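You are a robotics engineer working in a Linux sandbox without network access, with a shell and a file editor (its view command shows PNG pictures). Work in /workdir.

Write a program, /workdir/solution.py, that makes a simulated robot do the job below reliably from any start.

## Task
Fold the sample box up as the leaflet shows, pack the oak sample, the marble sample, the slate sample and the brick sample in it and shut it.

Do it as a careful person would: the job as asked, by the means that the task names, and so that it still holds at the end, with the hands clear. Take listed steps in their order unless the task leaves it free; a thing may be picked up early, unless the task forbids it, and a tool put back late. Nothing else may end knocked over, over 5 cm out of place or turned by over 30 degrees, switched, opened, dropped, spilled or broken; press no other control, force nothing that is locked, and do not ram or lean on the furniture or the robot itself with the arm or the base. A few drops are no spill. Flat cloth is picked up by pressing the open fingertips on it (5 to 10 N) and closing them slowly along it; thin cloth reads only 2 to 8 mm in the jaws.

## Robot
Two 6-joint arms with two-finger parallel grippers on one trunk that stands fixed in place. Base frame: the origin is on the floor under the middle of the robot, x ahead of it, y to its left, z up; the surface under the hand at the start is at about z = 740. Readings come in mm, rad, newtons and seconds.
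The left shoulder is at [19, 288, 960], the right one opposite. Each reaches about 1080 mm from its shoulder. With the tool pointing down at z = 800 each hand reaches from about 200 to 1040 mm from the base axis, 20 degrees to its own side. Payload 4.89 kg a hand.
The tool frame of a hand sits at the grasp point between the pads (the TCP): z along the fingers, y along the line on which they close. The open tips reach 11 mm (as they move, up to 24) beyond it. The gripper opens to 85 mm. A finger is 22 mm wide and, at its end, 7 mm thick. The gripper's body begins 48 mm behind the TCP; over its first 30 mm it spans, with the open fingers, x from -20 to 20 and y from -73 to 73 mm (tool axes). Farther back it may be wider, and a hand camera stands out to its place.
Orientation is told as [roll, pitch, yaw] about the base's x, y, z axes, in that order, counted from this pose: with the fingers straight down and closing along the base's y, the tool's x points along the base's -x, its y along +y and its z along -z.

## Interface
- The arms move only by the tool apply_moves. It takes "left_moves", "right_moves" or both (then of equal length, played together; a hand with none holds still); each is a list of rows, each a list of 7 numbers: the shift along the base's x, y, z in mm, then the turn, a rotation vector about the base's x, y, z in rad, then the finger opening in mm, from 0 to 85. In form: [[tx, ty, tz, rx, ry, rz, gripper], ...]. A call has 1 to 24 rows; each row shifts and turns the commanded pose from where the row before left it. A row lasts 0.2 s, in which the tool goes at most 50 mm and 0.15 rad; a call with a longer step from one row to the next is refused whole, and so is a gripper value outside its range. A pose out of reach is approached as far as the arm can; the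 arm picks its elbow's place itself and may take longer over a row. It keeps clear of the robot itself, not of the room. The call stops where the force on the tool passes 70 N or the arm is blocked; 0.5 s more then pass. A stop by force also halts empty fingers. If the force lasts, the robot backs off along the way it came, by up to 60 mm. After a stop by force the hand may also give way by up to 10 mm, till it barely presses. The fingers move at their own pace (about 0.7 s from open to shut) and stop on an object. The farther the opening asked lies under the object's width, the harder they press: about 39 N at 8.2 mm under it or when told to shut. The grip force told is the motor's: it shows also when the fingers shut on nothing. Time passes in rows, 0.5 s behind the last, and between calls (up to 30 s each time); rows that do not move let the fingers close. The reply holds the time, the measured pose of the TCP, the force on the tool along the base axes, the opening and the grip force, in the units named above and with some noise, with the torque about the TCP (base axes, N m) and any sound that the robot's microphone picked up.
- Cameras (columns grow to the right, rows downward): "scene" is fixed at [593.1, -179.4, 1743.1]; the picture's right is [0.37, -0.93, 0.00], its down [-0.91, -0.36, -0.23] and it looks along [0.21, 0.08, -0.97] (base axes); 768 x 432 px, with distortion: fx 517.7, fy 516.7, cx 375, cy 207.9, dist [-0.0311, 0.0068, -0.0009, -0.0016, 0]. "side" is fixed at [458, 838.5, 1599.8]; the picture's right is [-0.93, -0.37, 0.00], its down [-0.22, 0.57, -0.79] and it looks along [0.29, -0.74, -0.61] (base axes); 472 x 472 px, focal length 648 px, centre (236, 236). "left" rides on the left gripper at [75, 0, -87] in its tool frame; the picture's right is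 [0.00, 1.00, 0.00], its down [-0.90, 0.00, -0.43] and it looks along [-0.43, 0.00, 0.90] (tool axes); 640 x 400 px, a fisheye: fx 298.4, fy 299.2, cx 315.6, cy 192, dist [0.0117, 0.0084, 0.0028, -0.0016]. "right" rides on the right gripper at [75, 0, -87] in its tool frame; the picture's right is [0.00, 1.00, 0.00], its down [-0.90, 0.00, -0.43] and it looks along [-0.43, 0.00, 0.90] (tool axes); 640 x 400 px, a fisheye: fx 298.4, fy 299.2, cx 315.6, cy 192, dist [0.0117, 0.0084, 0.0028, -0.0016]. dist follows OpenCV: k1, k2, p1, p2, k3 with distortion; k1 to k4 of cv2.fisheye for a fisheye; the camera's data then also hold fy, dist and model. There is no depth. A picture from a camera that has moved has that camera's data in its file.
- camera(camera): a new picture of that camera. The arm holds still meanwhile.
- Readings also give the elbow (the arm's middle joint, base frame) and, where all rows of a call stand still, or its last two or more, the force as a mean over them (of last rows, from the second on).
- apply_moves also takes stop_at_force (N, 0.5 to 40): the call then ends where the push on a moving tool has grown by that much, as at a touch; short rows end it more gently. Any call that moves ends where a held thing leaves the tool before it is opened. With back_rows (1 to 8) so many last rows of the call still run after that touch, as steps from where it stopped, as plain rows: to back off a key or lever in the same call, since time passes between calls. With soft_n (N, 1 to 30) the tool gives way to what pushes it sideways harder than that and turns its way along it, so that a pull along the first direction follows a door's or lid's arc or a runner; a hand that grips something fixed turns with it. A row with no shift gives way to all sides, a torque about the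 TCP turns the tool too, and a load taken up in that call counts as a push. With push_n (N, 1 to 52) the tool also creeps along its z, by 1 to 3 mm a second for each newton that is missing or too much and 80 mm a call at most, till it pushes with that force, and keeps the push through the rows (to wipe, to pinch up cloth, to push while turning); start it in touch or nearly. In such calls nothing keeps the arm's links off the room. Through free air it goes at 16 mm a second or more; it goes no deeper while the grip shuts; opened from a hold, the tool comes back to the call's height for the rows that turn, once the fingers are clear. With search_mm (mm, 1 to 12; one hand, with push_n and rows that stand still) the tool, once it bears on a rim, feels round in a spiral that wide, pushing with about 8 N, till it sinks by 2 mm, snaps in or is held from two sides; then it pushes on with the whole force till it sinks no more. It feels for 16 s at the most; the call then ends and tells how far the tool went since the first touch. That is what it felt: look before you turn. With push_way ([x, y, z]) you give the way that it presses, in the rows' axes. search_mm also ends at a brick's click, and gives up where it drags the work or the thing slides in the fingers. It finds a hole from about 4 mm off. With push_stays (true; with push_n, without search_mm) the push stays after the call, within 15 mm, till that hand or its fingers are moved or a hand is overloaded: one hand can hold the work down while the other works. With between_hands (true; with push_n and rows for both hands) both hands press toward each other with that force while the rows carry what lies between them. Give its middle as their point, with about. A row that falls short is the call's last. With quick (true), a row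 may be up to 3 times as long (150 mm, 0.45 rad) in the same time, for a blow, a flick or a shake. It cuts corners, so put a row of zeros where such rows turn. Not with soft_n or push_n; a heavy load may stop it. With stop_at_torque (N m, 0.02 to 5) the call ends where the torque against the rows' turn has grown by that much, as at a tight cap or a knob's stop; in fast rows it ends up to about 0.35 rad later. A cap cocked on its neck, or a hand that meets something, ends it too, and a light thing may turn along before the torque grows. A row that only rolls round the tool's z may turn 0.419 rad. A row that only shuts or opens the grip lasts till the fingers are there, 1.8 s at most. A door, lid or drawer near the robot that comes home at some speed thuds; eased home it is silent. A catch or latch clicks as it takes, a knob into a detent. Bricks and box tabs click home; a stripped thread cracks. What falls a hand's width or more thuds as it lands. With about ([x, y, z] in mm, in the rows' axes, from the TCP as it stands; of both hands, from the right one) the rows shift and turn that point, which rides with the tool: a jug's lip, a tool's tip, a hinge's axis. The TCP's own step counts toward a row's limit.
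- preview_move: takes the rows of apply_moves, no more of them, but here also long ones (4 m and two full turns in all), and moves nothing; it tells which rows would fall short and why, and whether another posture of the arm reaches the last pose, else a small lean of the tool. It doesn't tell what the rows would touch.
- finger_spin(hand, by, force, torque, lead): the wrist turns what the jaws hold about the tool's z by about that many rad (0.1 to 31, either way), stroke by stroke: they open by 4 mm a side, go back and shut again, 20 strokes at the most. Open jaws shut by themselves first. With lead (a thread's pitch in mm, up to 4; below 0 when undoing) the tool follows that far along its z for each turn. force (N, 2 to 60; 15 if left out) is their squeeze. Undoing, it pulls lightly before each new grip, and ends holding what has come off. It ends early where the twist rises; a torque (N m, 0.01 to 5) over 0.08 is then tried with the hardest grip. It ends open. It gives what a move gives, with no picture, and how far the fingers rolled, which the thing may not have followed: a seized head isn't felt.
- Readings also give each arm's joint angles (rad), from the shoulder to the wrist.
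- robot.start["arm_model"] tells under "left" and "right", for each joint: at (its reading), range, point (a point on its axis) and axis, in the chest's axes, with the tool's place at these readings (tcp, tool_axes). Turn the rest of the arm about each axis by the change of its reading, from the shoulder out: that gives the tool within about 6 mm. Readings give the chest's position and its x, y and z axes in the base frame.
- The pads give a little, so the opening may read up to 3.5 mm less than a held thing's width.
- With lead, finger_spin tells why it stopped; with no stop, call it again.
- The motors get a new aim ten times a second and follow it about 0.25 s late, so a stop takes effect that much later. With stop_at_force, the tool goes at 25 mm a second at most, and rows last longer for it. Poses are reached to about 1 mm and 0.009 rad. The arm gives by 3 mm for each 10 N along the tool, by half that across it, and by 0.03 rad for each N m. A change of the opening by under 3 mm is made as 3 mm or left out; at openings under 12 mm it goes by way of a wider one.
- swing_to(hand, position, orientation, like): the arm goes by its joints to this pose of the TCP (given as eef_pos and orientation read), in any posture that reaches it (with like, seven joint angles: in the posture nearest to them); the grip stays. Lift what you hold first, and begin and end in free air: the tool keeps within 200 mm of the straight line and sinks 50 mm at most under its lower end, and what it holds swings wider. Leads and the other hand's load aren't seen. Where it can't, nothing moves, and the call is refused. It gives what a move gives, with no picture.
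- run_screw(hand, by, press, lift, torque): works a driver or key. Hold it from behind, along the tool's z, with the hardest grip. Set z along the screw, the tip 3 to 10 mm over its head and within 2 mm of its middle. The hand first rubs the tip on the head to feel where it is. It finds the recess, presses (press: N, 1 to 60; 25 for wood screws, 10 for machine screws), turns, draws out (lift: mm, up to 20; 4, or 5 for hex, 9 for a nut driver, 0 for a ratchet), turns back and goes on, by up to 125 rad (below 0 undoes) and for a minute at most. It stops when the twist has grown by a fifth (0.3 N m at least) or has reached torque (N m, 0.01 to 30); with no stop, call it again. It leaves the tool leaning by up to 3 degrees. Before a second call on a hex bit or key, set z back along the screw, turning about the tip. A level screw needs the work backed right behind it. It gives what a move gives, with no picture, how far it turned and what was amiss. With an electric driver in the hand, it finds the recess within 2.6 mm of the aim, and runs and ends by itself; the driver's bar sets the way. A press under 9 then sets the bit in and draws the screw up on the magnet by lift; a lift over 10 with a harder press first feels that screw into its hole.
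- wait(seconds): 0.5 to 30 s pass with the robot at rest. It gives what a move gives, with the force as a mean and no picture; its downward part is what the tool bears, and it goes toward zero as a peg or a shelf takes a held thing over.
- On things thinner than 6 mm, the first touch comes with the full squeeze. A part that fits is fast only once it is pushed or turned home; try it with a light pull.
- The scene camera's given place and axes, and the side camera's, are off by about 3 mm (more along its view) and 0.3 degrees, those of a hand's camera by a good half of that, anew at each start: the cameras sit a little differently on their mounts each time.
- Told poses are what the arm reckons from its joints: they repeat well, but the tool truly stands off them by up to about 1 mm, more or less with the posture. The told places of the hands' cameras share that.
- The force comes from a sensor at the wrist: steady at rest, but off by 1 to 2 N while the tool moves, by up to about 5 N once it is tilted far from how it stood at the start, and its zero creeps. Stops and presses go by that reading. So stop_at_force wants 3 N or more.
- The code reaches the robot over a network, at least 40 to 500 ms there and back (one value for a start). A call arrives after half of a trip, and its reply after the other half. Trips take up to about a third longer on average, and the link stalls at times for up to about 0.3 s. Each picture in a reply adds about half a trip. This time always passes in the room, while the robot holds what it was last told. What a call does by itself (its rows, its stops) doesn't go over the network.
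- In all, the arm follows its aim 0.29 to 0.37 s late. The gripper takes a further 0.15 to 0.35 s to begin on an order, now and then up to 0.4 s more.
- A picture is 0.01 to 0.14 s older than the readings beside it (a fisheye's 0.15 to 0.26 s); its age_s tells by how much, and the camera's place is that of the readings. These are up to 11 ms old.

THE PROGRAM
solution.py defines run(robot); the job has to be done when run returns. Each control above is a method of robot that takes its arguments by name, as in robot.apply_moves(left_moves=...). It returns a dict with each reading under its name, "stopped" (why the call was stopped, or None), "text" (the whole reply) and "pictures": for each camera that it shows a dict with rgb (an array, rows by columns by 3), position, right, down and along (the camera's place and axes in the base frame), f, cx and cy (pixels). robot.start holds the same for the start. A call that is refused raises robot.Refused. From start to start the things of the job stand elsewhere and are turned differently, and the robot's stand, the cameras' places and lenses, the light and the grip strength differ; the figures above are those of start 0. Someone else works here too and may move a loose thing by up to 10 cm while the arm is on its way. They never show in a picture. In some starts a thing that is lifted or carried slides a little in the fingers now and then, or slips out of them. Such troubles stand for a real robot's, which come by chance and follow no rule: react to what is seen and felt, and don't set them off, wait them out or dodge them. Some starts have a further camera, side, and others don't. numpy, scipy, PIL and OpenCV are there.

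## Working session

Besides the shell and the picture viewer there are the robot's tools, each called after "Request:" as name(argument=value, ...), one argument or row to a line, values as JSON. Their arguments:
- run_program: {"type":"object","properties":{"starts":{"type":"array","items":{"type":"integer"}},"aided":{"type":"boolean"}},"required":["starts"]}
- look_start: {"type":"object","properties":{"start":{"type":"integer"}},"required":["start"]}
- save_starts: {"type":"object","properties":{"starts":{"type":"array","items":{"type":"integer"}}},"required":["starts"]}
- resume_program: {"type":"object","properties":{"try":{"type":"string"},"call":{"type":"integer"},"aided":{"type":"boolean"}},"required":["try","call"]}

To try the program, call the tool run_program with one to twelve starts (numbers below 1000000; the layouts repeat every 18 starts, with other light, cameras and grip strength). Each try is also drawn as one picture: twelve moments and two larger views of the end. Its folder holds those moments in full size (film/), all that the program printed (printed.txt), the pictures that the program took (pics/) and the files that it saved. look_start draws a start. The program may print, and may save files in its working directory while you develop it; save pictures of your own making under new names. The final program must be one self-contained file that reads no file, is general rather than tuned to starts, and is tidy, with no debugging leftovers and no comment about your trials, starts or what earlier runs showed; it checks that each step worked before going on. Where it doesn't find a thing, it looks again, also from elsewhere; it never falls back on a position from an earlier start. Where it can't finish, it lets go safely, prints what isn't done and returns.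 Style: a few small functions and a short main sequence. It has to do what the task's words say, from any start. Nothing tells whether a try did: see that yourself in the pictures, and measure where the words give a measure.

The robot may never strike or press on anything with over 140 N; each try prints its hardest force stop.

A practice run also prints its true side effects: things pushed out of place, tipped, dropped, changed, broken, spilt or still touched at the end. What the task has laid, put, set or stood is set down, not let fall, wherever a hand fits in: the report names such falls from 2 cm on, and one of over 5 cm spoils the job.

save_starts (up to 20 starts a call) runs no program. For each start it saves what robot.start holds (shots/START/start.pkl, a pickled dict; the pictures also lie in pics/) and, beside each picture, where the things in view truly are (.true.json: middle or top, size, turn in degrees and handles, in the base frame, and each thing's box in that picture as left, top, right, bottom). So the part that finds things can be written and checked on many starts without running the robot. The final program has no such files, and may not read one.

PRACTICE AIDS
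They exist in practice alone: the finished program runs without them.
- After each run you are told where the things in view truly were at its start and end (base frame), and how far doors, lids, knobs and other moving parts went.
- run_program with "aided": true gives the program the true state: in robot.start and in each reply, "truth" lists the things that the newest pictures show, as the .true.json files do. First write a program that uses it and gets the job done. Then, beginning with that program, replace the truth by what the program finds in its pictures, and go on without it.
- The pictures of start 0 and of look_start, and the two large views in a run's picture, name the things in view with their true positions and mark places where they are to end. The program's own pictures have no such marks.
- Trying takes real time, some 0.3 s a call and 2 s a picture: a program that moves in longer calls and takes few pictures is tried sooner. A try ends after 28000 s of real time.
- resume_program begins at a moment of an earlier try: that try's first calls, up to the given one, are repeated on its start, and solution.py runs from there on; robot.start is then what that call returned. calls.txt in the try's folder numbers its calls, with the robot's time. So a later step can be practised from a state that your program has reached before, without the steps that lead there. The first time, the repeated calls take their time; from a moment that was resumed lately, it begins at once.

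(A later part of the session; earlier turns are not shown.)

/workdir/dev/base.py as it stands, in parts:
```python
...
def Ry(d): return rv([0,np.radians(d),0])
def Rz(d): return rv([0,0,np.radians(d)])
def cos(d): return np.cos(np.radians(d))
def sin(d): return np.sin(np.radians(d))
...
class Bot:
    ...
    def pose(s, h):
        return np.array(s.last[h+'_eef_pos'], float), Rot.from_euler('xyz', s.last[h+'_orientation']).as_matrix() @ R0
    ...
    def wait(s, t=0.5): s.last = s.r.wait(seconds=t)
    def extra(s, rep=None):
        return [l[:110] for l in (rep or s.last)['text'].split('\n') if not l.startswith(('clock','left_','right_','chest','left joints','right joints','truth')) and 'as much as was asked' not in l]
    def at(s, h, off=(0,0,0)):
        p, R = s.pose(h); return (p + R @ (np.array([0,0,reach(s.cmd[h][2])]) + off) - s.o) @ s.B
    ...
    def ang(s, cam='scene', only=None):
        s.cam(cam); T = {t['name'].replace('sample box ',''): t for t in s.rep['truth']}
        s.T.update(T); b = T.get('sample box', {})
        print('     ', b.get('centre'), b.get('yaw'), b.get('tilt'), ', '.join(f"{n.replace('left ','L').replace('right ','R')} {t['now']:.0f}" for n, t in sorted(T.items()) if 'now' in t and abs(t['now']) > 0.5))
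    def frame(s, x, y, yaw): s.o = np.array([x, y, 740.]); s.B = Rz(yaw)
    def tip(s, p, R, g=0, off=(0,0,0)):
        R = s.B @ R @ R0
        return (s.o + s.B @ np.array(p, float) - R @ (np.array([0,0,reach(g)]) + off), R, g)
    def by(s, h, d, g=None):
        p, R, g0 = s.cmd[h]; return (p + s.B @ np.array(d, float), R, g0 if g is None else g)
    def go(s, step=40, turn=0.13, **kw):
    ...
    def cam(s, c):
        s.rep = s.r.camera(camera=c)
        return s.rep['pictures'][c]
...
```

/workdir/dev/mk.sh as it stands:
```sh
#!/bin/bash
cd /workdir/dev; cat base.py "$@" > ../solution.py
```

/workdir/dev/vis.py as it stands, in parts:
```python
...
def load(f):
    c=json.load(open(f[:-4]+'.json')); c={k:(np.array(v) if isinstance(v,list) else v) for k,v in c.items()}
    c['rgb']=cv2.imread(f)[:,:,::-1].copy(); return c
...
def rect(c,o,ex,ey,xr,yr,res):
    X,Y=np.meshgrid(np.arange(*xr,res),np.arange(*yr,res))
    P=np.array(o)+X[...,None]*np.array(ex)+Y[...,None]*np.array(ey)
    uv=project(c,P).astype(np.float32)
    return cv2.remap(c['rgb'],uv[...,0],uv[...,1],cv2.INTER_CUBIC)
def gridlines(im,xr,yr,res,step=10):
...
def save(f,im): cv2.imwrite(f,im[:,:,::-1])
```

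Request:
resume_program(
  try="008_start2",
  call=43,
  aided=true,
)

```text
start 2: the program ran to its end; ended at 200 s after 40 calls; force stops 0; side effects: sample box is still touched; picture: runs/009_start2/film.png
truly, at the start (base frame, mm): sample box middle [731.0, -86.0, 741.0], turned 1.0 degrees; oak sample middle [958.0, 83.0, 753.0], turned -87.0 degrees; sample box inside top [731.0, -84.0, 743.0], turned 1.0 degrees; marble sample middle [958.0, 4.0, 753.0], turned -94.0 degrees; slate sample middle [958.0, -75.0, 753.0], turned -92.0 degrees; brick sample middle [958.0, -154.0, 753.0], turned -85.0 degrees; sample box lid flap middle [723.0, 233.0, 741.0], turned to 0.0 degrees (shut 90.0, open 0.0); sample box left lid wing middle [629.0, 131.0, 741.0], turned to 0.0 degrees (shut 90.0, open 0.0); sample box lid middle [726.0, 131.0, 741.0], turned to 0.0 degrees (shut 90.0, open 0.0); sample box left front ear middle [628.0, -201.0, 741.0], turned to 0.0 degrees (shut 90.0, open 0.0); sample box inner wall middle [735.0, -243.0, 741.0], turned to 0.0 degrees (shut 90.0, open 0.0); sample box wall top middle [735.0, -220.0, 741.0], turned to 0.0 degrees (shut 90.0, open 0.0); sample box front wall middle [734.0, -197.0, 741.0], turned to -0.0 degrees (shut 90.0, open 0.0); sample box right lid wing middle [822.0, 136.0, 741.0], turned to 0.0 degrees (shut 90.0, open 0.0); sample box left side middle [625.0, -89.0, 741.0], turned to 0.0 degrees (shut 90.0, open 0.0); sample box left back ear middle [622.0, 22.0, 741.0], turned to 0.0 degrees (shut 90.0, open 0.0)
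truly, at the end (base frame, mm): sample box middle [703.0, -86.0, 741.0], turned 3.0 degrees; oak sample middle [958.0, 83.0, 753.0], turned -87.0 degrees; sample box inside top [703.0, -84.0, 743.0], turned 3.0 degrees; marble sample middle [958.0, 4.0, 753.0], turned -94.0 degrees; slate sample middle [958.0, -75.0, 753.0], turned -92.0 degrees; brick sample middle [958.0, -154.0, 753.0], turned -85.0 degrees; sample box back wall middle [696.0, 25.0, 742.0], turned to 0.2 degrees (shut 90.0, open 0.0); sample box left side middle [619.0, -91.0, 761.0], turned to 96.4 degrees (shut 90.0, open 0.0); sample box left front ear middle [608.0, -197.0, 763.0], turned to -45.3 degrees (shut 90.0, open 0.0); sample box left back ear middle [597.0, 12.0, 762.0], turned to -45.3 degrees (shut 90.0, open 0.0); sample box right back ear middle [802.0, 30.0, 742.0], turned to 0.1 degrees (shut 90.0, open 0.0); sample box right side middle [809.0, -80.0, 742.0], turned to 0.0 degrees (shut 90.0, open 0.0); sample box lid middle [690.0, 131.0, 742.0], turned to -0.2 degrees (shut 90.0, open 0.0); sample box front wall middle [709.0, -197.0, 742.0], turned to 0.1 degrees (shut 90.0, open 0.0); sample box wall top middle [711.0, -220.0, 742.0], turned to -0.0 degrees (shut 90.0, open 0.0); sample box left lid wing middle [593.0, 128.0, 742.0], turned to 0.0 degrees (shut 90.0, open 0.0)
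truly, parts that move: sample box lid flap turns from 90 (shut) to 0 (open) degrees: 0 at the start, 0 to 0 on the way, 0 at the end; sample box left lid wing turns from 90 (shut) to 0 (open) degrees: 0 at the start, 0 to 0 on the way, 0 at the end; sample box lid turns from 90 (shut) to 0 (open) degrees: 0 at the start, -0.2 to 0 on the way, -0.2 at the end; sample box left front ear turns from 90 (shut) to 0 (open) degrees: 0 at the start, -78.9 to 0 on the way, -45.3 at the end; sample box inner wall turns from 90 (shut) to 0 (open) degrees: 0 at the start, 0 to 0 on the way, -0 at the end; sample box wall top turns from 90 (shut) to 0 (open) degrees: 0 at the start, 0 to 0 on the way, -0 at the end; sample box front wall turns from 90 (shut) to 0 (open) degrees: -0 at the start, -0 to 0.1 on the way, 0.1 at the end; sample box right lid wing turns from 90 (shut) to 0 (open) degrees: 0 at the start, 0 to 0 on the way, 0 at the end
[ 0.2  1.2 -0.7]      [699.0, -87.0, 741.0] 2.0 0 Lside 64
135 0.5 [-5.9 -0.8  1.6]      [699.0, -87.0, 741.0] 2.0 0 Lside 131
   back      [699.0, -87.0, 741.0] 2.0 0 Lside 71
135 15 [-5.  -0.8  1.6]      [699.0, -87.0, 741.0] 2.0 0 Lside 131
   back      [699.0, -87.0, 741.0] 2.0 0 Lside 78
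150 0.5 [-10.6  -0.5   7.1]      [700.0, -87.0, 741.0] 2.0 0 Lback ear -19, Lfront ear -19, Lside 143
   back      [700.0, -87.0, 741.0] 2.0 0 Lback ear -6, Lfront ear -6, Lside 83
165 0.5 [-11.6  -2.5   9.2]      [702.0, -86.0, 741.0] 3.0 0 Lback ear -68, Lfront ear -68, Lside 158
   back      [702.0, -86.0, 741.0] 3.0 0 Lback ear -32, Lfront ear -32, Lside 88
178 0.5 [-21.7  -2.3  20. ]      [702.0, -86.0, 741.0] 3.0 0 Lback ear -79, Lfront ear -79, Lside 161
   back      [702.0, -86.0, 741.0] 3.0 0 Lback ear -40, Lfront ear -40, Lside 93
178 0.5 [-20.7  -2.7  19. ]      [703.0, -86.0, 741.0] 3.0 0 Lback ear -79, Lfront ear -79, Lside 161
   back      [703.0, -86.0, 741.0] 3.0 0 Lback ear -43, Lfront ear -43, Lside 95
178 15 [-17.9  -1.7  18.8]      [703.0, -86.0, 741.0] 3.0 0 Lback ear -79, Lfront ear -79, Lside 161
   back      [703.0, -86.0, 741.0] 3.0 0 Lback ear -45, Lfront ear -45, Lside 96
      [703.0, -86.0, 741.0] 3.0 0 Lback ear -45, Lfront ear -45, Lside 96
```

```bash
cd /workdir; cat > dev/e7.py <<'E'
def run(robot):
    b = Bot(robot); b.frame(731,-86,1.3)
    way = list(b.B @ [-1,0,0])
    cfgs = [('xface0', np.eye(3), 0, (-11,0,0), 12),
            ('yface0', Rz(90), 0, (0,7,0), 12),
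            ('inner5', Ry(6)@Rz(90), 85, (0,-42.5,0), 12),
            ('xface0', np.eye(3), 0, (-11,0,0), 20),
            ('yface0', Rz(90), 0, (0,7,0), 20),
            ('inner5', Ry(6)@Rz(90), 85, (0,-42.5,0), 20)]
    for name, R, g, off, F in cfgs:
        if name == 'xface0': off = (11,0,0)
        b.go(right=[b.by('right',[0,0,15]), b.tip([132,-65,30], R, g, off), b.tip([132,-65,7], R, g, off)])
        b.go(right=b.by('right',[0,0,-12]), stop_at_force=3, step=2)
        z = b.at('right', off)
        b.go(right=b.by('right',[-12,0,0]), stop_at_force=4, step=1)
        p = b.at('right', off)
        b.last = robot.apply_moves(right_moves=[[0]*6+[g]]*3+[[0,0,2,0,0,0,g]]*8, push_n=F, push_way=way, push_stays=True)
        print(name, F, z, p, b.at('right', off), b.F('right'), b.extra(), end='')
        b.ang('right'); b.cmd['right'] = (*b.pose('right'), g)
        a = b.T['right side']['now']
        if a > 8:
            b.go(right=b.by('right',[25,0,0])); b.ang('right')
            b.go(right=[b.tip([140,-65,50], np.eye(3)), b.tip([115,-65,50], np.eye(3)), b.tip([115,-65,3], np.eye(3))]); b.wait(5); b.go(right=b.by('right',[0,0,30])); b.ang('right')
E
dev/mk.sh e7.py
```

```text
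(no output)
```

Request:
resume_program(
  try="005_start2",
  call=3,
  aided=true,
)

```text
start 2: the program ran to its end; ended at 70 s after 30 calls; force stops 0; side effects: sample box is still touched; picture: runs/010_start2/film.png
truly, at the start (base frame, mm): sample box middle [731.0, -86.0, 741.0], turned 1.0 degrees; oak sample middle [958.0, 83.0, 753.0], turned -87.0 degrees; sample box inside top [731.0, -84.0, 743.0], turned 1.0 degrees; marble sample middle [958.0, 4.0, 753.0], turned -94.0 degrees; slate sample middle [958.0, -75.0, 753.0], turned -92.0 degrees; brick sample middle [958.0, -154.0, 753.0], turned -85.0 degrees; sample box lid flap middle [723.0, 233.0, 741.0], turned to 0.0 degrees (shut 90.0, open 0.0); sample box left lid wing middle [629.0, 131.0, 741.0], turned to 0.0 degrees (shut 90.0, open 0.0); sample box lid middle [726.0, 131.0, 741.0], turned to 0.0 degrees (shut 90.0, open 0.0); sample box left front ear middle [628.0, -201.0, 741.0], turned to 0.0 degrees (shut 90.0, open 0.0); sample box inner wall middle [735.0, -243.0, 741.0], turned to 0.0 degrees (shut 90.0, open 0.0); sample box wall top middle [735.0, -220.0, 741.0], turned to 0.0 degrees (shut 90.0, open 0.0); sample box front wall middle [734.0, -197.0, 741.0], turned to -0.0 degrees (shut 90.0, open 0.0); sample box right lid wing middle [822.0, 136.0, 741.0], turned to 0.0 degrees (shut 90.0, open 0.0); sample box left side middle [625.0, -89.0, 741.0], turned to 0.0 degrees (shut 90.0, open 0.0); sample box left back ear middle [622.0, 22.0, 741.0], turned to 0.0 degrees (shut 90.0, open 0.0)
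truly, at the end (base frame, mm): sample box middle [725.0, -84.0, 741.0], turned -4.0 degrees; oak sample middle [958.0, 83.0, 753.0], turned -87.0 degrees; sample box inside top [725.0, -82.0, 743.0], turned -4.0 degrees; marble sample middle [958.0, 4.0, 753.0], turned -94.0 degrees; slate sample middle [958.0, -75.0, 753.0], turned -92.0 degrees; brick sample middle [958.0, -154.0, 753.0], turned -85.0 degrees; sample box right front ear middle [823.0, -203.0, 742.0], turned to 0.0 degrees (shut 90.0, open 0.0); sample box back wall middle [732.0, 27.0, 742.0], turned to 0.0 degrees (shut 90.0, open 0.0); sample box right side middle [831.0, -91.0, 741.0], turned to 0.0 degrees (shut 90.0, open 0.0); sample box front wall middle [717.0, -195.0, 742.0], turned to 0.0 degrees (shut 90.0, open 0.0); sample box wall top middle [716.0, -218.0, 742.0], turned to -0.0 degrees (shut 90.0, open 0.0); sample box right back ear middle [838.0, 19.0, 742.0], turned to 0.1 degrees (shut 90.0, open 0.0); sample box inner wall middle [714.0, -240.0, 742.0], turned to -0.0 degrees (shut 90.0, open 0.0); sample box left side middle [619.0, -77.0, 742.0], turned to 0.0 degrees (shut 90.0, open 0.0); sample box left back ear middle [627.0, 34.0, 742.0], turned to 0.0 degrees (shut 90.0, open 0.0); sample box lid middle [739.0, 133.0, 742.0], turned to -0.0 degrees (shut 90.0, open 0.0)
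truly, parts that move: sample box lid flap turns from 90 (shut) to 0 (open) degrees: 0 at the start, 0 to 0 on the way, 0 at the end; sample box left lid wing turns from 90 (shut) to 0 (open) degrees: 0 at the start, 0 to 0 on the way, 0 at the end; sample box lid turns from 90 (shut) to 0 (open) degrees: 0 at the start, 0 to 0 on the way, -0 at the end; sample box left front ear turns from 90 (shut) to 0 (open) degrees: 0 at the start, 0 to 0 on the way, 0 at the end; sample box inner wall turns from 90 (shut) to 0 (open) degrees: 0 at the start, 0 to 0 on the way, -0 at the end; sample box wall top turns from 90 (shut) to 0 (open) degrees: 0 at the start, 0 to 0 on the way, -0 at the end; sample box front wall turns from 90 (shut) to 0 (open) degrees: -0 at the start, -0 to -0 on the way, 0 at the end; sample box right lid wing turns from 90 (shut) to 0 (open) degrees: 0 at the start, 0 to 0 on the way, 0 at the end
xface0 12 [132.3 -64.7  -0. ] [125.7 -64.8  -0. ] [115.4 -65.1  15.6] [ 0.3 -0.3 -0.3] []      [731.0, -86.0, 741.0] 1.0 0 
yface0 12 [129.1 -64.9  -0.1] [123.  -65.2  -0.1] [115.3 -65.1  15.7] [0.1 0.1 0. ] []      [730.0, -86.0, 741.0] 0.0 0 
inner5 12 [128.7 -64.8   0.7] [123.  -64.8   0.4] [117.1 -65.2  16.6] [ 0.2 -0.5 -0.6] []      [730.0, -86.0, 741.0] 0.0 0 
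xface0 20 [128.  -64.   -0.2] [122.5 -63.6  -0.1] [ 91.7 -63.8  16.2] [ 0.6 -0.1 -0.6] []      [728.0, -85.0, 741.0] -1.0 0 
yface0 20 [127.2 -64.7  -0.1] [118.4 -64.4  -0. ] [ 86.9 -64.3  16.2] [ 0.6 -0.1 -0.5] []      [727.0, -85.0, 741.0] -2.0 0 
inner5 20 [128.2 -64.8   0.4] [117.5 -64.4   0.3] [ 92.8 -64.5  15.6] [ 0.4 -0.9 -0.3] []      [725.0, -84.0, 741.0] -4.0 0
```

```bash
cd /workdir; cat > dev/e7.py <<'E'
def run(robot):
    b = Bot(robot); b.frame(731,-86,1.3)
    way = list(b.B @ [-1,0,0])
    R, g, off, F = np.eye(3), 0, (11,0,0), 14
    b.go(right=[b.by('right',[0,0,15]), b.tip([132,-45,30], R, g, off), b.tip([132,-45,7], R, g, off)])
    b.go(right=b.by('right',[0,0,-12]), stop_at_force=3, step=2)
    b.go(right=b.by('right',[-12,0,0]), stop_at_force=4, step=1)
    for i in range(14):
        b.last = robot.apply_moves(right_moves=[[0,0,1.2 if i else 0,0,0,0,g]]+[[0]*7]*(0 if i else 3), push_n=F, push_way=way, push_stays=True)
        b.cam('right'); a = [t['now'] for t in b.rep['truth'] if t['name'].endswith('right side')][0]
        p = b.at('right', off); f = b.F('right')
        print(p, f, a, 'slip', round(p[2] - 39*sin(a), 2), 'ratio', round((-f[2]*cos(a)+f[0]*sin(a))/(f[0]*cos(a)+f[2]*sin(a)+1e-6), 2))
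        if f[0] < 3: break
E
dev/mk.sh e7.py
```

```text
(no output)
```

Request:
resume_program(
  try="005_start2",
  call=3,
  aided=true,
)

```text
start 2: the program ran to its end; ended at 20 s after 13 calls; force stops 0; side effects: sample box is still touched; picture: runs/011_start2/film.png
truly, at the start (base frame, mm): sample box middle [731.0, -86.0, 741.0], turned 1.0 degrees; oak sample middle [958.0, 83.0, 753.0], turned -87.0 degrees; sample box inside top [731.0, -84.0, 743.0], turned 1.0 degrees; marble sample middle [958.0, 4.0, 753.0], turned -94.0 degrees; slate sample middle [958.0, -75.0, 753.0], turned -92.0 degrees; brick sample middle [958.0, -154.0, 753.0], turned -85.0 degrees; sample box lid flap middle [723.0, 233.0, 741.0], turned to 0.0 degrees (shut 90.0, open 0.0); sample box left lid wing middle [629.0, 131.0, 741.0], turned to 0.0 degrees (shut 90.0, open 0.0); sample box lid middle [726.0, 131.0, 741.0], turned to 0.0 degrees (shut 90.0, open 0.0); sample box left front ear middle [628.0, -201.0, 741.0], turned to 0.0 degrees (shut 90.0, open 0.0); sample box inner wall middle [735.0, -243.0, 741.0], turned to 0.0 degrees (shut 90.0, open 0.0); sample box wall top middle [735.0, -220.0, 741.0], turned to 0.0 degrees (shut 90.0, open 0.0); sample box front wall middle [734.0, -197.0, 741.0], turned to -0.0 degrees (shut 90.0, open 0.0); sample box right lid wing middle [822.0, 136.0, 741.0], turned to 0.0 degrees (shut 90.0, open 0.0); sample box left side middle [625.0, -89.0, 741.0], turned to 0.0 degrees (shut 90.0, open 0.0); sample box left back ear middle [622.0, 22.0, 741.0], turned to 0.0 degrees (shut 90.0, open 0.0)
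truly, at the end (base frame, mm): sample box middle [729.0, -86.0, 741.0], turned 0.0 degrees; oak sample middle [958.0, 83.0, 753.0], turned -87.0 degrees; sample box inside top [729.0, -84.0, 743.0], turned 0.0 degrees; marble sample middle [958.0, 4.0, 753.0], turned -94.0 degrees; slate sample middle [958.0, -75.0, 753.0], turned -92.0 degrees; brick sample middle [958.0, -154.0, 753.0], turned -85.0 degrees; sample box right side middle [836.0, -85.0, 741.0], turned to 0.0 degrees (shut 90.0, open 0.0); sample box back wall middle [729.0, 26.0, 742.0], turned to 0.0 degrees (shut 90.0, open 0.0); sample box right front ear middle [836.0, -197.0, 742.0], turned to 0.0 degrees (shut 90.0, open 0.0); sample box right back ear middle [835.0, 25.0, 742.0], turned to 0.0 degrees (shut 90.0, open 0.0); sample box left side middle [623.0, -86.0, 742.0], turned to 0.0 degrees (shut 90.0, open 0.0); sample tray middle [958.0, -35.0, 745.0], turned -90.0 degrees; sample box left back ear middle [623.0, 24.0, 742.0], turned to 0.0 degrees (shut 90.0, open 0.0); sample box front wall middle [730.0, -197.0, 742.0], turned to 0.0 degrees (shut 90.0, open 0.0); sample box wall top middle [730.0, -220.0, 742.0], turned to -0.0 degrees (shut 90.0, open 0.0); sample box inner wall middle [730.0, -242.0, 742.0], turned to -0.0 degrees (shut 90.0, open 0.0)
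truly, parts that move: sample box lid flap turns from 90 (shut) to 0 (open) degrees: 0 at the start, 0 to 0 on the way, 0 at the end; sample box left lid wing turns from 90 (shut) to 0 (open) degrees: 0 at the start, 0 to 0 on the way, 0 at the end; sample box lid turns from 90 (shut) to 0 (open) degrees: 0 at the start, 0 to 0 on the way, -0 at the end; sample box left front ear turns from 90 (shut) to 0 (open) degrees: 0 at the start, 0 to 0 on the way, 0 at the end; sample box inner wall turns from 90 (shut) to 0 (open) degrees: 0 at the start, 0 to 0 on the way, -0 at the end; sample box wall top turns from 90 (shut) to 0 (open) degrees: 0 at the start, 0 to 0 on the way, -0 at the end; sample box front wall turns from 90 (shut) to 0 (open) degrees: -0 at the start, -0 to -0 on the way, 0 at the end; sample box right lid wing turns from 90 (shut) to 0 (open) degrees: 0 at the start, 0 to 0 on the way, 0 at the end
[124.9 -45.6   0.3] [12.1 -0.5 -0.2] 0.4 slip -0.02 ratio 0.02
[124.3 -45.9   1.2] [12.2 -0.5 -0.7] 1.6 slip 0.06 ratio 0.09
[123.6 -46.3   2.1] [11.1 -1.2 -0.7] 2.3 slip 0.57 ratio 0.1
[123.1 -46.4   3.2] [12.6 -3.  -1.6] 3.6 slip 0.77 ratio 0.19
[118.9 -45.    4.8] [ 0.2 -0.5 -0.6] 0.0 slip 4.76 ratio 3.18
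```

```bash
cd /workdir; python3 - <<'E'
import sys; sys.path.insert(0,'dev')
from vis import *
ims=[]
for f in ['018','022','025']:
    c=load(f'runs/002_start0/pics/{f}_right.png')
    ims.append(gridlines(rect(c,[700.4,0,950.1],[-1,0,0],[0,0,-1],(-110,130),(-260,40),0.5),(-110,130),(-260,40),0.5))
save('v/a.png',np.hstack(ims))
ims=[]
for s in (0,6,14):
    c=load(f'shots/{s}/pics/000_scene.png')
    ims.append(gridlines(rect(c,[0,0,740],[0,-1,0],[1,0,0],(-650,650),(550,1300),1.0),(-650,650),(550,1300),1.0,50))
save('v/b.png',np.vstack(ims[:2]))
E
```

```text
(no output)
```

View /workdir/v/a.png

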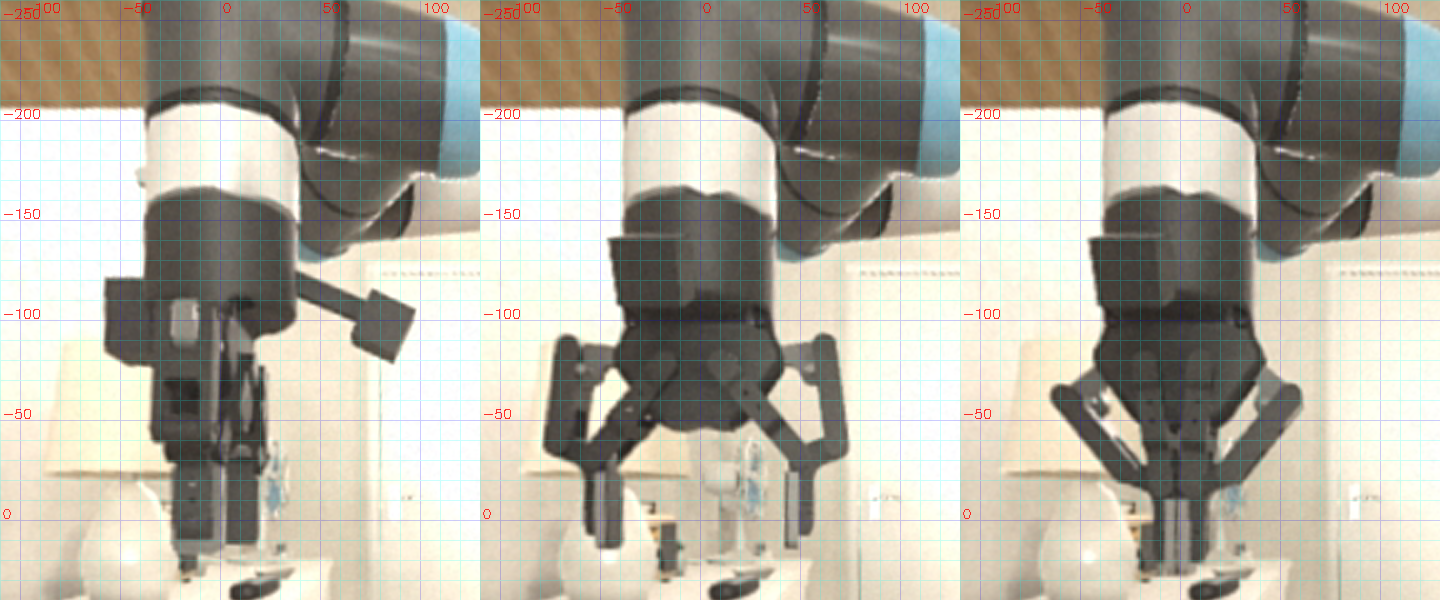

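View /workdir/v/b.png

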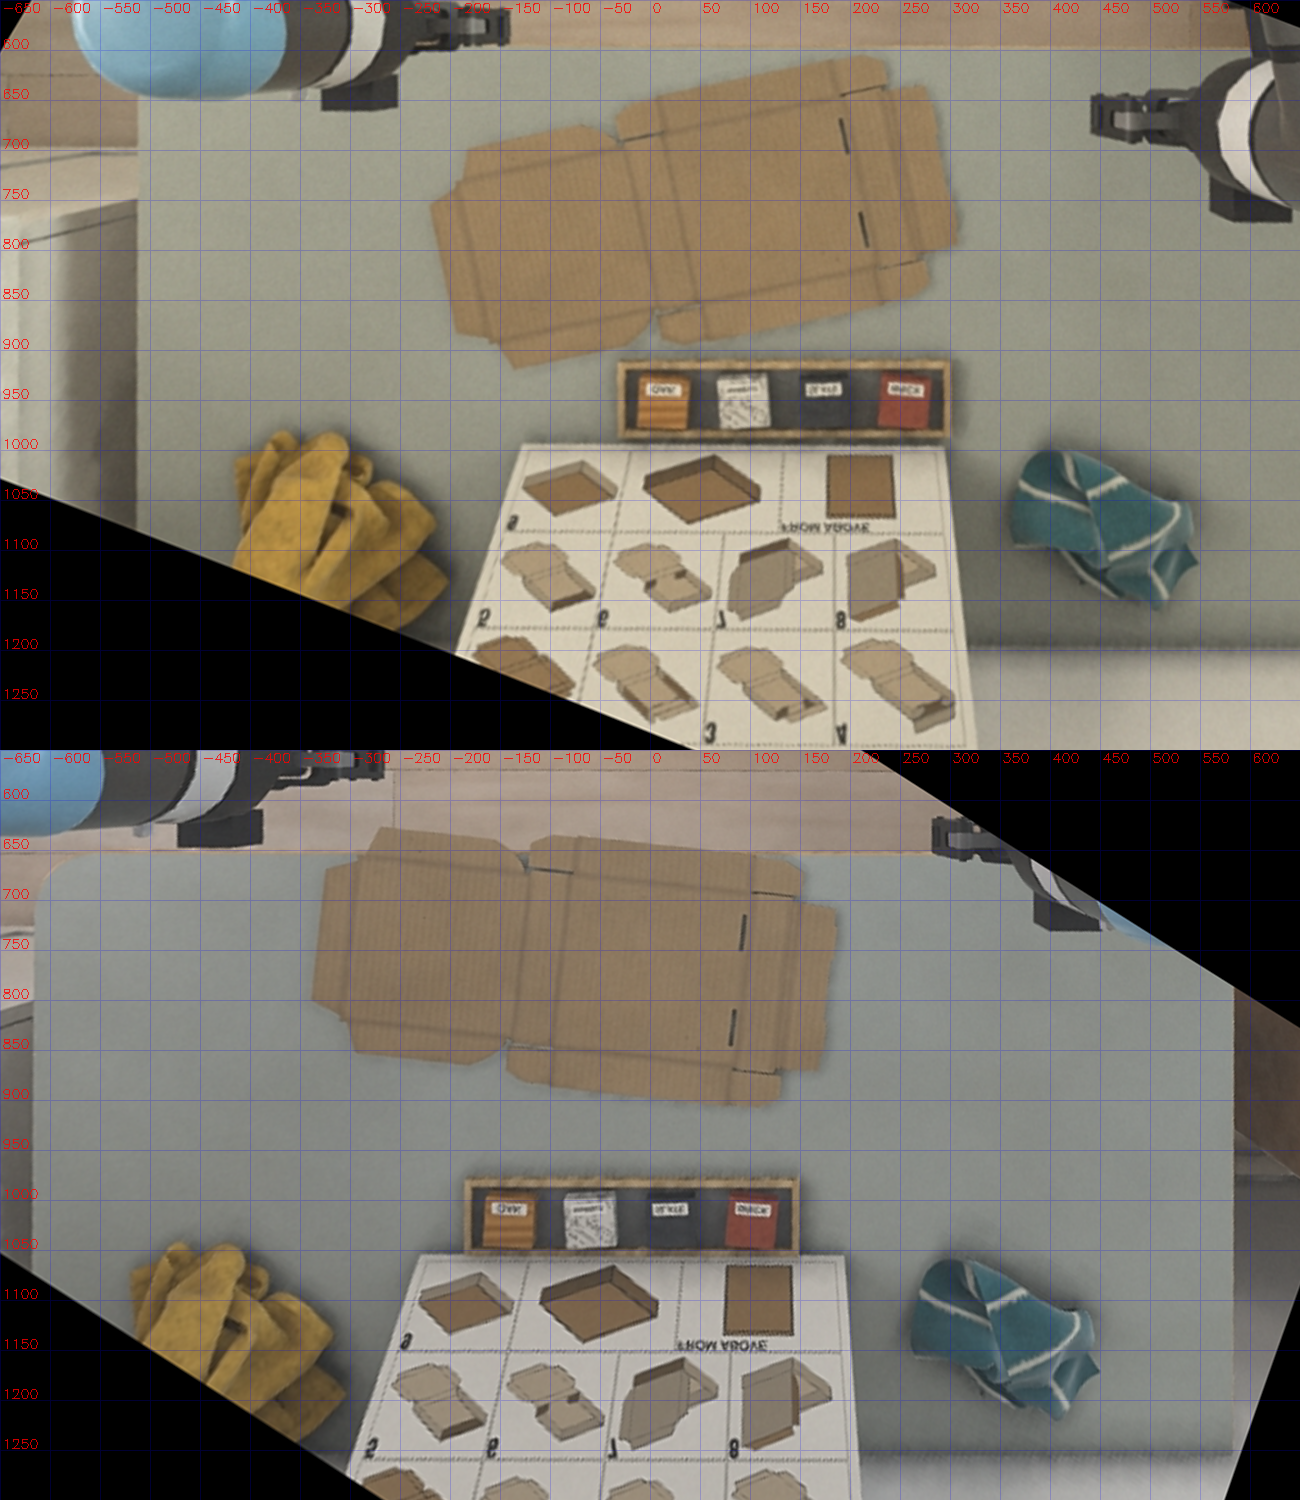

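```bash
cd /workdir; cat > dev/base.py <<'E'
import numpy as np, cv2, json
from scipy.spatial.transform import Rotation as Rot
np.set_printoptions(precision=1, suppress=True, linewidth=160)
R0 = np.diag([-1.0, 1.0, -1.0])
def rv(v): return Rot.from_rotvec(v).as_matrix()
def Rx(d): return rv([np.radians(d),0,0])
def Ry(d): return rv([0,np.radians(d),0])
def Rz(d): return rv([0,0,np.radians(d)])
def cos(d): return np.cos(np.radians(d))
def sin(d): return np.sin(np.radians(d))
def reach(g): return 11 + np.sqrt(57.5**2 - (37 - (85.4 - g)/2)**2) - 44
HANDS = ('left', 'right')
class Bot:
    def __init__(s, robot, m=1):
        s.r = robot; s.last = robot.start; s.T = {}; s.m = m
        s.name = {'F': 'right', 'K': 'left'} if m > 0 else {'F': 'left', 'K': 'right'}
        if 'left_eef_pos' not in s.last: s.last = robot.wait(seconds=0.5)
        s.cmd = {h: (*s.pose(h), min(85, max(0, round(s.last[s.name[h]+'_opening'])))) for h in 'FK'}
        s.frame(0, 0, 0)
    def pose(s, h):
        h = s.name[h]
        return np.array(s.last[h+'_eef_pos'], float), Rot.from_euler('xyz', s.last[h+'_orientation']).as_matrix() @ R0
    def F(s, h): return np.array(s.last[s.name[h]+'_ft_force']) @ s.B
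    def wait(s, t=0.5): s.last = s.r.wait(seconds=t)
    def extra(s, rep=None):
        return [l[:130] for l in (rep or s.last)['text'].split('\n') if not l.startswith(('clock','left_','right_','chest','left joints','right joints','truth')) and 'as much as was asked' not in l]
    def at(s, h, off=(0,0,0)):
        p, R = s.pose(h); return (p + R @ (np.array([0,0,reach(s.cmd[h][2])]) + np.array(off)*[1,s.m,1]) - s.o) @ s.B
    def show(s, tag='', hands='FK'):
        print(tag, s.last['clock'], s.extra() or '', *[f"|{h} {s.at(h)} F{s.F(h)} g{s.last[s.name[h]+'_opening']}" for h in hands])
    def ang(s, *cams, upd=False, quiet=False):
        T = {}
        for cam in cams or ('scene',):
            s.cam(s.name.get(cam, cam)); T.update({t['name'].replace('sample box ',''): t for t in s.rep['truth']})
        s.T.update(T); b = T.get('sample box', {})
        if upd and b:
            yaw = (b['yaw'] + 90) % 180 - 90; s.frame(*b['centre'][:2], yaw)
        short = lambda n: n.replace('left ','L').replace('right ','R').replace('front ','f').replace('back ','b').replace('lid wing','wing')
        if not quiet: print('   ', b.get('centre'), b.get('yaw'), b.get('tilt'), ', '.join(f"{short(n)} {t['now']:.0f}" for n, t in sorted(T.items()) if 'now' in t and abs(t['now']) > 0.5))
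    def frame(s, x, y, yaw): s.o = np.array([x, y, 740.]); s.B = Rz(yaw) @ np.diag([1, s.m, 1])
    def tip(s, p, R, g=0, off=(0,0,0)):
        R = s.B @ R @ R0
        return (s.o + s.B @ np.array(p, float) - R @ (np.array([0,0,reach(g)]) + off), R @ np.diag([1, s.m, 1]), g)
    def by(s, h, d, g=None):
        p, R, g0 = s.cmd[h]; return (p + s.B @ np.array(d, float), R, g0 if g is None else g)
    def sync(s, *hands):
        for h in hands:
            p, R = s.pose(h); p0, Ra, g = s.cmd[h]
            s.cmd[h] = (p if np.linalg.norm(p - p0) > 1.3 else p0, R if Rot.from_matrix(R @ Ra.T).magnitude() > 0.012 else Ra, g)
    def go(s, step=40, turn=0.13, sync=False, **kw):
        ways = {h: kw.pop(h) for h in 'FK' if h in kw}
        ways = {h: (w if isinstance(w, list) else [w]) for h, w in ways.items()}
        n = max(len(w) for w in ways.values())
        cur = dict(s.cmd); rows = {h: [] for h in ways}; poses = {h: [s.cmd[h]] for h in ways}
        for i in range(n):
            seg = {}; m = 1
            for h, w in ways.items():
                p, R, g = w[min(i, len(w)-1)]
                p0, Ra, g0 = cur[h]
                p = p0 if p is None else np.array(p, float); R = Ra if R is None else R; g = g0 if g is None else g
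                d = p - p0; r = Rot.from_matrix(R @ Ra.T).as_rotvec()
                m = max(m, int(np.ceil(max(np.linalg.norm(d)/step, np.linalg.norm(r)/turn))))
                seg[h] = (d, r, g, p0, Ra); cur[h] = (p, R, g)
            for h, (d, r, g, p0, Ra) in seg.items():
                rows[h] += [[*map(float, d/m), *map(float, r/m), float(g)]] * m
                poses[h] += [(p0 + d*k/m, rv(r*k/m) @ Ra, g) for k in range(1, m+1)]
        N = len(next(iter(rows.values())))
        for i in range(0, N, 24):
            s.last = rep = s.r.apply_moves(**{s.name[h]+'_moves': rows[h][i:i+24] for h in rows}, **kw)
            for h in rows:
                s.cmd[h] = poses[h][min(N, i+24)]
                if rep['stopped'] or 'push_n' in kw or np.linalg.norm(s.pose(h)[0] - s.cmd[h][0]) > 12: s.cmd[h] = (*s.pose(h), s.cmd[h][2])
            if s.extra(): print('   !!', s.extra())
            if rep['stopped']: break
        if sync: s.sync(*rows)
        return rep
    def cam(s, c):
        s.rep = s.r.camera(camera=c)
        return s.rep['pictures'][c]
    def hold(s, h, n=25, rows=5):
        s.go(**{h: [s.cmd[h]]*rows}, push_n=n, push_way=[0,0,-1], push_stays=True)
    def up(s, h, dz=60, g=None): s.go(**{h: s.by(h, [0,0,dz], g)}, sync=True)
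E
cat > dev/steps.py <<'E'
LEAN = {'F': 1, 'K': -1}
def hold_at(b, h, x, y, n=25, lean=25, z=2.7):
    R = Rx(LEAN[h]*lean); off = (0, -7*LEAN[h], 0)
    b.go(**{h: [b.tip([x,y,70], R, 0, off), b.tip([x,y,z+8], R, 0, off)]}, sync=True)
    b.go(**{h: b.by(h, [0,0,-z-12])}, stop_at_force=3, step=3)
    b.hold(h, n)
def drag(b, goal):
    spots = {'F': [20,-50], 'K': [30,170]}
    P = lambda h, z: b.tip([*spots[h], z], Rx(LEAN[h]*15), 0, (0, -7*LEAN[h], 0))
    b.go(**{h: [P(h,80), P(h,6)] for h in 'FK'}, sync=True)
    o0, yaw0 = b.o[:2].copy(), np.degrees(np.arctan2(b.B[1,0], b.B[0,0]))
    b.go(**{h: [b.cmd[h]]*4 for h in 'FK'}, push_n=8, push_way=[0,0,-1], push_stays=True)
    ways = {'F': [], 'K': []}
    for t in np.linspace(0,1,17)[1:]:
        b.frame(*(o0 + t*(np.array(goal[:2]) - o0)), yaw0 + t*(goal[2]-yaw0))
        for h in ways: ways[h].append(P(h, 2.7))
    b.go(**ways, push_n=8, push_way=[0,0,-1]); b.show('dragged')
    b.go(F=b.by('F',[0,0,60]), K=b.by('K',[0,0,60]), sync=True)
def side_pose(b, sx, a, r=30, y=-40, pitch=25):
    """the finger's leading edge on the outer face of a side folded by a"""
    R = Rx(15) @ Ry(sx*pitch)
    return b.tip([sx*(86.5 + r*cos(a) + 1.35*sin(a)), y, 1.35 + r*sin(a) - 1.35*cos(a)], R, 0, (sx*11, -7, 0))
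def far_side(b):
    RK = Rx(-20); off = (0,7,0)
    RF = Rx(15) @ Ry(25); lead = (11,-7,0)
    b.go(K=[b.tip([-110,60,60], RK, 0, off), b.tip([-110,60,6], RK, 0, off)], F=[b.tip([145,-40,80], RF, 0, lead), b.tip([145,-40,14], RF, 0, lead)], sync=True)
    b.go(K=b.tip([-108,60,-16], RK, 0, off), step=4); b.ang('F')
    b.go(F=b.tip([112,-40,14], RF, 0, lead), step=10); b.show('under')
    b.go(K=b.tip([-110,60,30], RK, 0, off), step=5); b.ang('F')
    b.go(K=[b.tip([-10,55,50], Rx(-25), 0, off), b.tip([-10,55,14], Rx(-25), 0, off)])
    b.go(K=b.tip([-10,55,3], Rx(-25), 0, off), step=2); b.show('down')
    b.hold('K'); b.ang('F', upd=True)
    b.go(F=[side_pose(b, 1, a) for a in range(30,141,10)]); b.wait(8); b.show('over'); b.ang('F')
    b.go(F=[side_pose(b, 1, a) for a in range(125,60,-15)] + [b.tip([110,-40,70], RF, 0, lead)]); b.ang('F', upd=True)
def near_side(b):
    R = Rx(15) @ Ry(-25); lead = (-11,-7,0)
    b.go(F=[b.tip([-140,-40,70], R, 0, lead), b.tip([-140,-40,-30], R, 0, lead), b.tip([-116,-40,-24], R, 0, lead)], sync=True)
    b.go(F=[side_pose(b, -1, a) for a in range(-30,141,10)]); b.wait(8); b.show('over'); b.ang('F')
    b.go(F=[side_pose(b, -1, a) for a in range(125,60,-15)] + [b.tip([-110,-40,70], R, 0, lead)]); b.ang('F', upd=True)
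def ear(b, h, sx, peak=155, t=3):
    sy = -LEAN[h]; R = Rx(LEAN[h]*10)
    def P(a, z=14):
        d = np.array([-sx*sin(a), sy*cos(a)]); n = np.array([sx*cos(a), sy*sin(a)])
        gap = 1.35 + 11*abs(n[0]) + 10*abs(n[1])
        return b.tip([*(np.array([sx*88, sy*88]) + 36*d + gap*n), z], R)
    b.go(**{h: [P(-20,70), P(-20)]}, sync=True)
    b.go(**{h: [P(a) for a in np.linspace(-20,peak,16)[1:]]}); b.wait(t); b.show('ear', h); b.ang(h)
    b.go(**{h: [P(a) for a in np.linspace(peak,60,6)[1:]] + [P(60,70)]}); b.ang(h)
E
cat > dev/e8.py <<'E'
def run(robot):
    b = Bot(robot); b.ang(upd=True)
    drag(b, (650,-80,0)); b.ang(upd=True)
    far_side(b); near_side(b)
    ear(b, 'F', -1); ear(b, 'F', 1)
E
dev/mk.sh steps.py e8.py
```

```text
(no output)
```

Request:
run_program(
  starts=[0],
  aided=true,
)

```text
start 0: the program ran to its end; ended at 87 s after 39 calls; force stops 0; side effects: sample box is still touched; picture: runs/012_start0/film.png
truly, at the start (base frame, mm): sample box middle [753.0, -121.0, 741.0], turned -12.0 degrees; oak sample middle [950.0, -18.0, 753.0], turned -87.0 degrees; sample box inside top [753.0, -119.0, 743.0], turned -12.0 degrees; marble sample middle [950.0, -97.0, 753.0], turned -94.0 degrees; slate sample middle [949.0, -176.0, 753.0], turned -92.0 degrees; brick sample middle [948.0, -255.0, 753.0], turned -85.0 degrees; sample box left lid wing middle [705.0, 115.0, 741.0], turned to 0.0 degrees (shut 90.0, open 0.0); sample box left back ear middle [673.0, 9.0, 741.0], turned to 0.0 degrees (shut 90.0, open 0.0); sample box lid middle [799.0, 92.0, 741.0], turned to 0.0 degrees (shut 90.0, open 0.0); sample box left side middle [649.0, -99.0, 741.0], turned to 0.0 degrees (shut 90.0, open 0.0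); sample box back wall middle [776.0, -12.0, 741.0], turned to -0.0 degrees (shut 90.0, open 0.0); sample box lid flap middle [820.0, 191.0, 741.0], turned to 0.0 degrees (shut 90.0, open 0.0); sample box inner wall middle [720.0, -274.0, 741.0], turned to 0.0 degrees (shut 90.0, open 0.0); sample box wall top middle [725.0, -252.0, 741.0], turned to 0.0 degrees (shut 90.0, open 0.0); sample box front wall middle [730.0, -230.0, 741.0], turned to -0.0 degrees (shut 90.0, open 0.0); sample box left front ear middle [626.0, -208.0, 741.0], turned to 0.0 degrees (shut 90.0, open 0.0)
truly, at the end (base frame, mm): sample box middle [654.0, -83.0, 741.0], turned -4.0 degrees; oak sample middle [950.0, -18.0, 753.0], turned -87.0 degrees; sample box inside top [654.0, -81.0, 743.0], turned -4.0 degrees; marble sample middle [950.0, -97.0, 753.0], turned -94.0 degrees; slate sample middle [949.0, -176.0, 753.0], turned -92.0 degrees; brick sample middle [948.0, -255.0, 753.0], turned -85.0 degrees; sample box back wall middle [661.0, 28.0, 741.0], turned to 0.0 degrees (shut 90.0, open 0.0); sample box right front ear middle [752.0, -202.0, 742.0], turned to 0.0 degrees (shut 90.0, open 0.0); sample box left back ear middle [570.0, 33.0, 760.0], turned to 0.0 degrees (shut 90.0, open 0.0); sample box left side middle [562.0, -77.0, 761.0], turned to 75.4 degrees (shut 90.0, open 0.0); sample box wall top middle [645.0, -217.0, 742.0], turned to -0.0 degrees (shut 90.0, open 0.0); sample box front wall middle [646.0, -194.0, 742.0], turned to 0.0 degrees (shut 90.0, open 0.0); sample box inner wall middle [643.0, -239.0, 742.0], turned to -0.0 degrees (shut 90.0, open 0.0); sample box right back ear middle [767.0, 20.0, 742.0], turned to 0.0 degrees (shut 90.0, open 0.0);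 sample box right side middle [760.0, -90.0, 742.0], turned to 0.0 degrees (shut 90.0, open 0.0); sample box left front ear middle [580.0, -168.0, 766.0], turned to 85.8 degrees (shut 90.0, open 0.0)
truly, parts that move: sample box left lid wing turns from 90 (shut) to 0 (open) degrees: 0 at the start, 0 to 0.1 on the way, 0.1 at the end; sample box left back ear turns from 90 (shut) to 0 (open) degrees: 0 at the start, 0 to 0 on the way, 0 at the end; sample box lid turns from 90 (shut) to 0 (open) degrees: 0 at the start, 0 to 0 on the way, -0 at the end; sample box left side turns from 90 (shut) to 0 (open) degrees: 0 at the start, 0 to 132 on the way, 75.4 at the end; sample box back wall turns from 90 (shut) to 0 (open) degrees: -0 at the start, -0 to -0 on the way, 0 at the end; sample box lid flap turns from 90 (shut) to 0 (open) degrees: 0 at the start, 0 to 0 on the way, 0 at the end; sample box inner wall turns from 90 (shut) to 0 (open) degrees: 0 at the start, 0 to 0 on the way, -0 at the end; sample box wall top turns from 90 (shut) to 0 (open) degrees: 0 at the start, 0 to 0 on the way, -0 at the end
    [753.0, -121.0, 741.0] -12.0 0 
dragged 9.1  |F [ 21.3 -44.    3. ] F[ 1.  -2.9  5. ] g0.0 |K [ 31.3 163.7   3.1] F[ 2.8 -0.8  5.9] g0.0
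    [663.0, -82.0, 742.0] -2.0 0 
    [652.0, -82.0, 773.0] -2.0 30 
under 17.2  |F [121.4 -32.1  11.6] F[-2.9 -1.  -0.5] g0.0 |K [-108.2   53.1  -13.3] F[ 0.2 -0.2  0.2] g0.0
    [653.0, -82.0, 748.0] -3.0 7 
down 24.1  |F [121.5 -32.1  11.4] F[-2.6 -0.8 -0.5] g0.0 |K [-10.8  48.    5.9] F[ 0.9 -0.4 -0.7] g0.0
    [651.0, -83.0, 741.0] -4.0 0 
over 39.2  |F [ 74.5 -32.   19.2] F[-2.9 -0.4 -0.1] g0.0 |K [ 0.7 48.8  2.8] F[-2.7  0.3 24.4] g0.0
    [652.0, -83.0, 741.0] -4.0 0 
    [652.0, -83.0, 741.0] -4.0 0 
over 58.7  |F [-75.  -31.7  20.7] F[-2.1 -0.7  4.8] g0.0 |K [ 1.  49.   2.8] F[ 1.2  0.2 25.4] g0.0
    [654.0, -83.0, 741.0] -4.0 0 Lside 132
    [654.0, -83.0, 741.0] -4.0 0 Lside 78
ear 71.3  |F [-58.7 -62.5  13.8] F[-0.6 -1.   0.5] g0.0
    [654.0, -83.0, 741.0] -4.0 0 Lfear 149, Lside 75
    [654.0, -83.0, 741.0] -4.0 0 Lfear 86, Lside 75
ear 84.2  |F [ 59.  -62.2  13.9] F[-1.  -0.1  0.4] g0.0
    [654.0, -83.0, 741.0] -4.0 0 Lfear 86, Lside 75
    [654.0, -83.0, 741.0] -4.0 0 Lfear 86, Lside 75
```

```bash
cd /workdir; python3 - <<'E'
s=open('dev/steps.py').read()
a=s.index("def far_side"); c=s.index("def near_side")
s=s[:a]+'''def far_side(b, edge=600):
    RK = Rx(-20); off = (-11,7,0); piv = edge - b.o[0]
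    RF = Rx(15) @ Ry(27); lead = (11,-7,0)
    b.go(K=[b.tip([-112,60,60], RK, 0, off), b.tip([-112,60,6], RK, 0, off)], F=[b.tip([145,-40,80], RF, 0, lead), b.tip([145,-40,14], RF, 0, lead)], sync=True)
    L = piv + 112
    b.go(K=b.tip([piv - L*cos(18),60,2.7 - L*sin(18)], RK, 0, off), step=4); b.ang('F')
    b.go(F=b.tip([104,-40,14], RF, 0, lead), step=10); b.show('under')
    b.go(K=[b.tip([-112,60,3], RK, 0, off)], step=5); b.ang('F')
    b.go(K=[b.tip([-112,60,50], RK, 0, off), b.tip([-10,55,50], Rx(-25), 0, (0,7,0)), b.tip([-10,55,22], Rx(-25), 0, (0,7,0))])
    b.go(K=b.tip([-10,55,3], Rx(-25), 0, (0,7,0)), step=2); b.show('down')
    b.hold('K'); b.ang('F', upd=True)
    b.go(F=[side_pose(b, 1, a) for a in range(36,147,10)]); b.wait(8); b.show('over'); b.ang('F')
    b.go(F=[side_pose(b, 1, a) for a in range(125,60,-15)] + [b.tip([110,-40,70], RF, 0, lead)]); b.ang('F', upd=True)
'''+s[c:]
s=s.replace("range(-30,141,10)","range(-34,147,10)")
s+='''
def wall_pose(b, h, a, r=27, x=-70):
    """the finger, reaching in from the table's edge, on the outer face of an end wall folded by a"""
    sy = -LEAN[h]; R = Rz(-sy*30) @ Ry(-55)
    return b.tip([x, sy*(91.5 + r*cos(a) + 1.35*sin(a)), 1.35 + r*sin(a) - 1.35*cos(a)], R, 0, (-11*max(0,cos(a)), -sy*7, 0))
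def front_wall(b):
    p0 = wall_pose(b, 'F', -40); far = (p0[0] + b.B @ [-50,0,0], p0[1], 0)
    b.go(F=[(far[0] + [0,0,100], far[1], 0), far, p0], sync=True); b.show('under', 'F')
    for A in (30, 60, 88):
        b.go(F=[wall_pose(b, 'F', a) for a in np.linspace(A-30 if A > 30 else -30, A, 5)]); b.show(str(A), 'F'); b.ang('F')
    b.wait(3)
    b.go(F=[wall_pose(b, 'F', a) for a in (70,50,30)] + [far]); b.go(F=b.by('F',[0,-40,130])); b.ang('F', upd=True)
'''
open('dev/steps.py','w').write(s)
E
cat > dev/e8.py <<'E'
def run(robot):
    b = Bot(robot); b.ang(upd=True)
    drag(b, (638,-80,1.5)); b.ang(upd=True)
    far_side(b); near_side(b)
    ear(b, 'F', -1); ear(b, 'F', 1)
    front_wall(b)
E
dev/mk.sh steps.py e8.py
```

```text
(no output)
```

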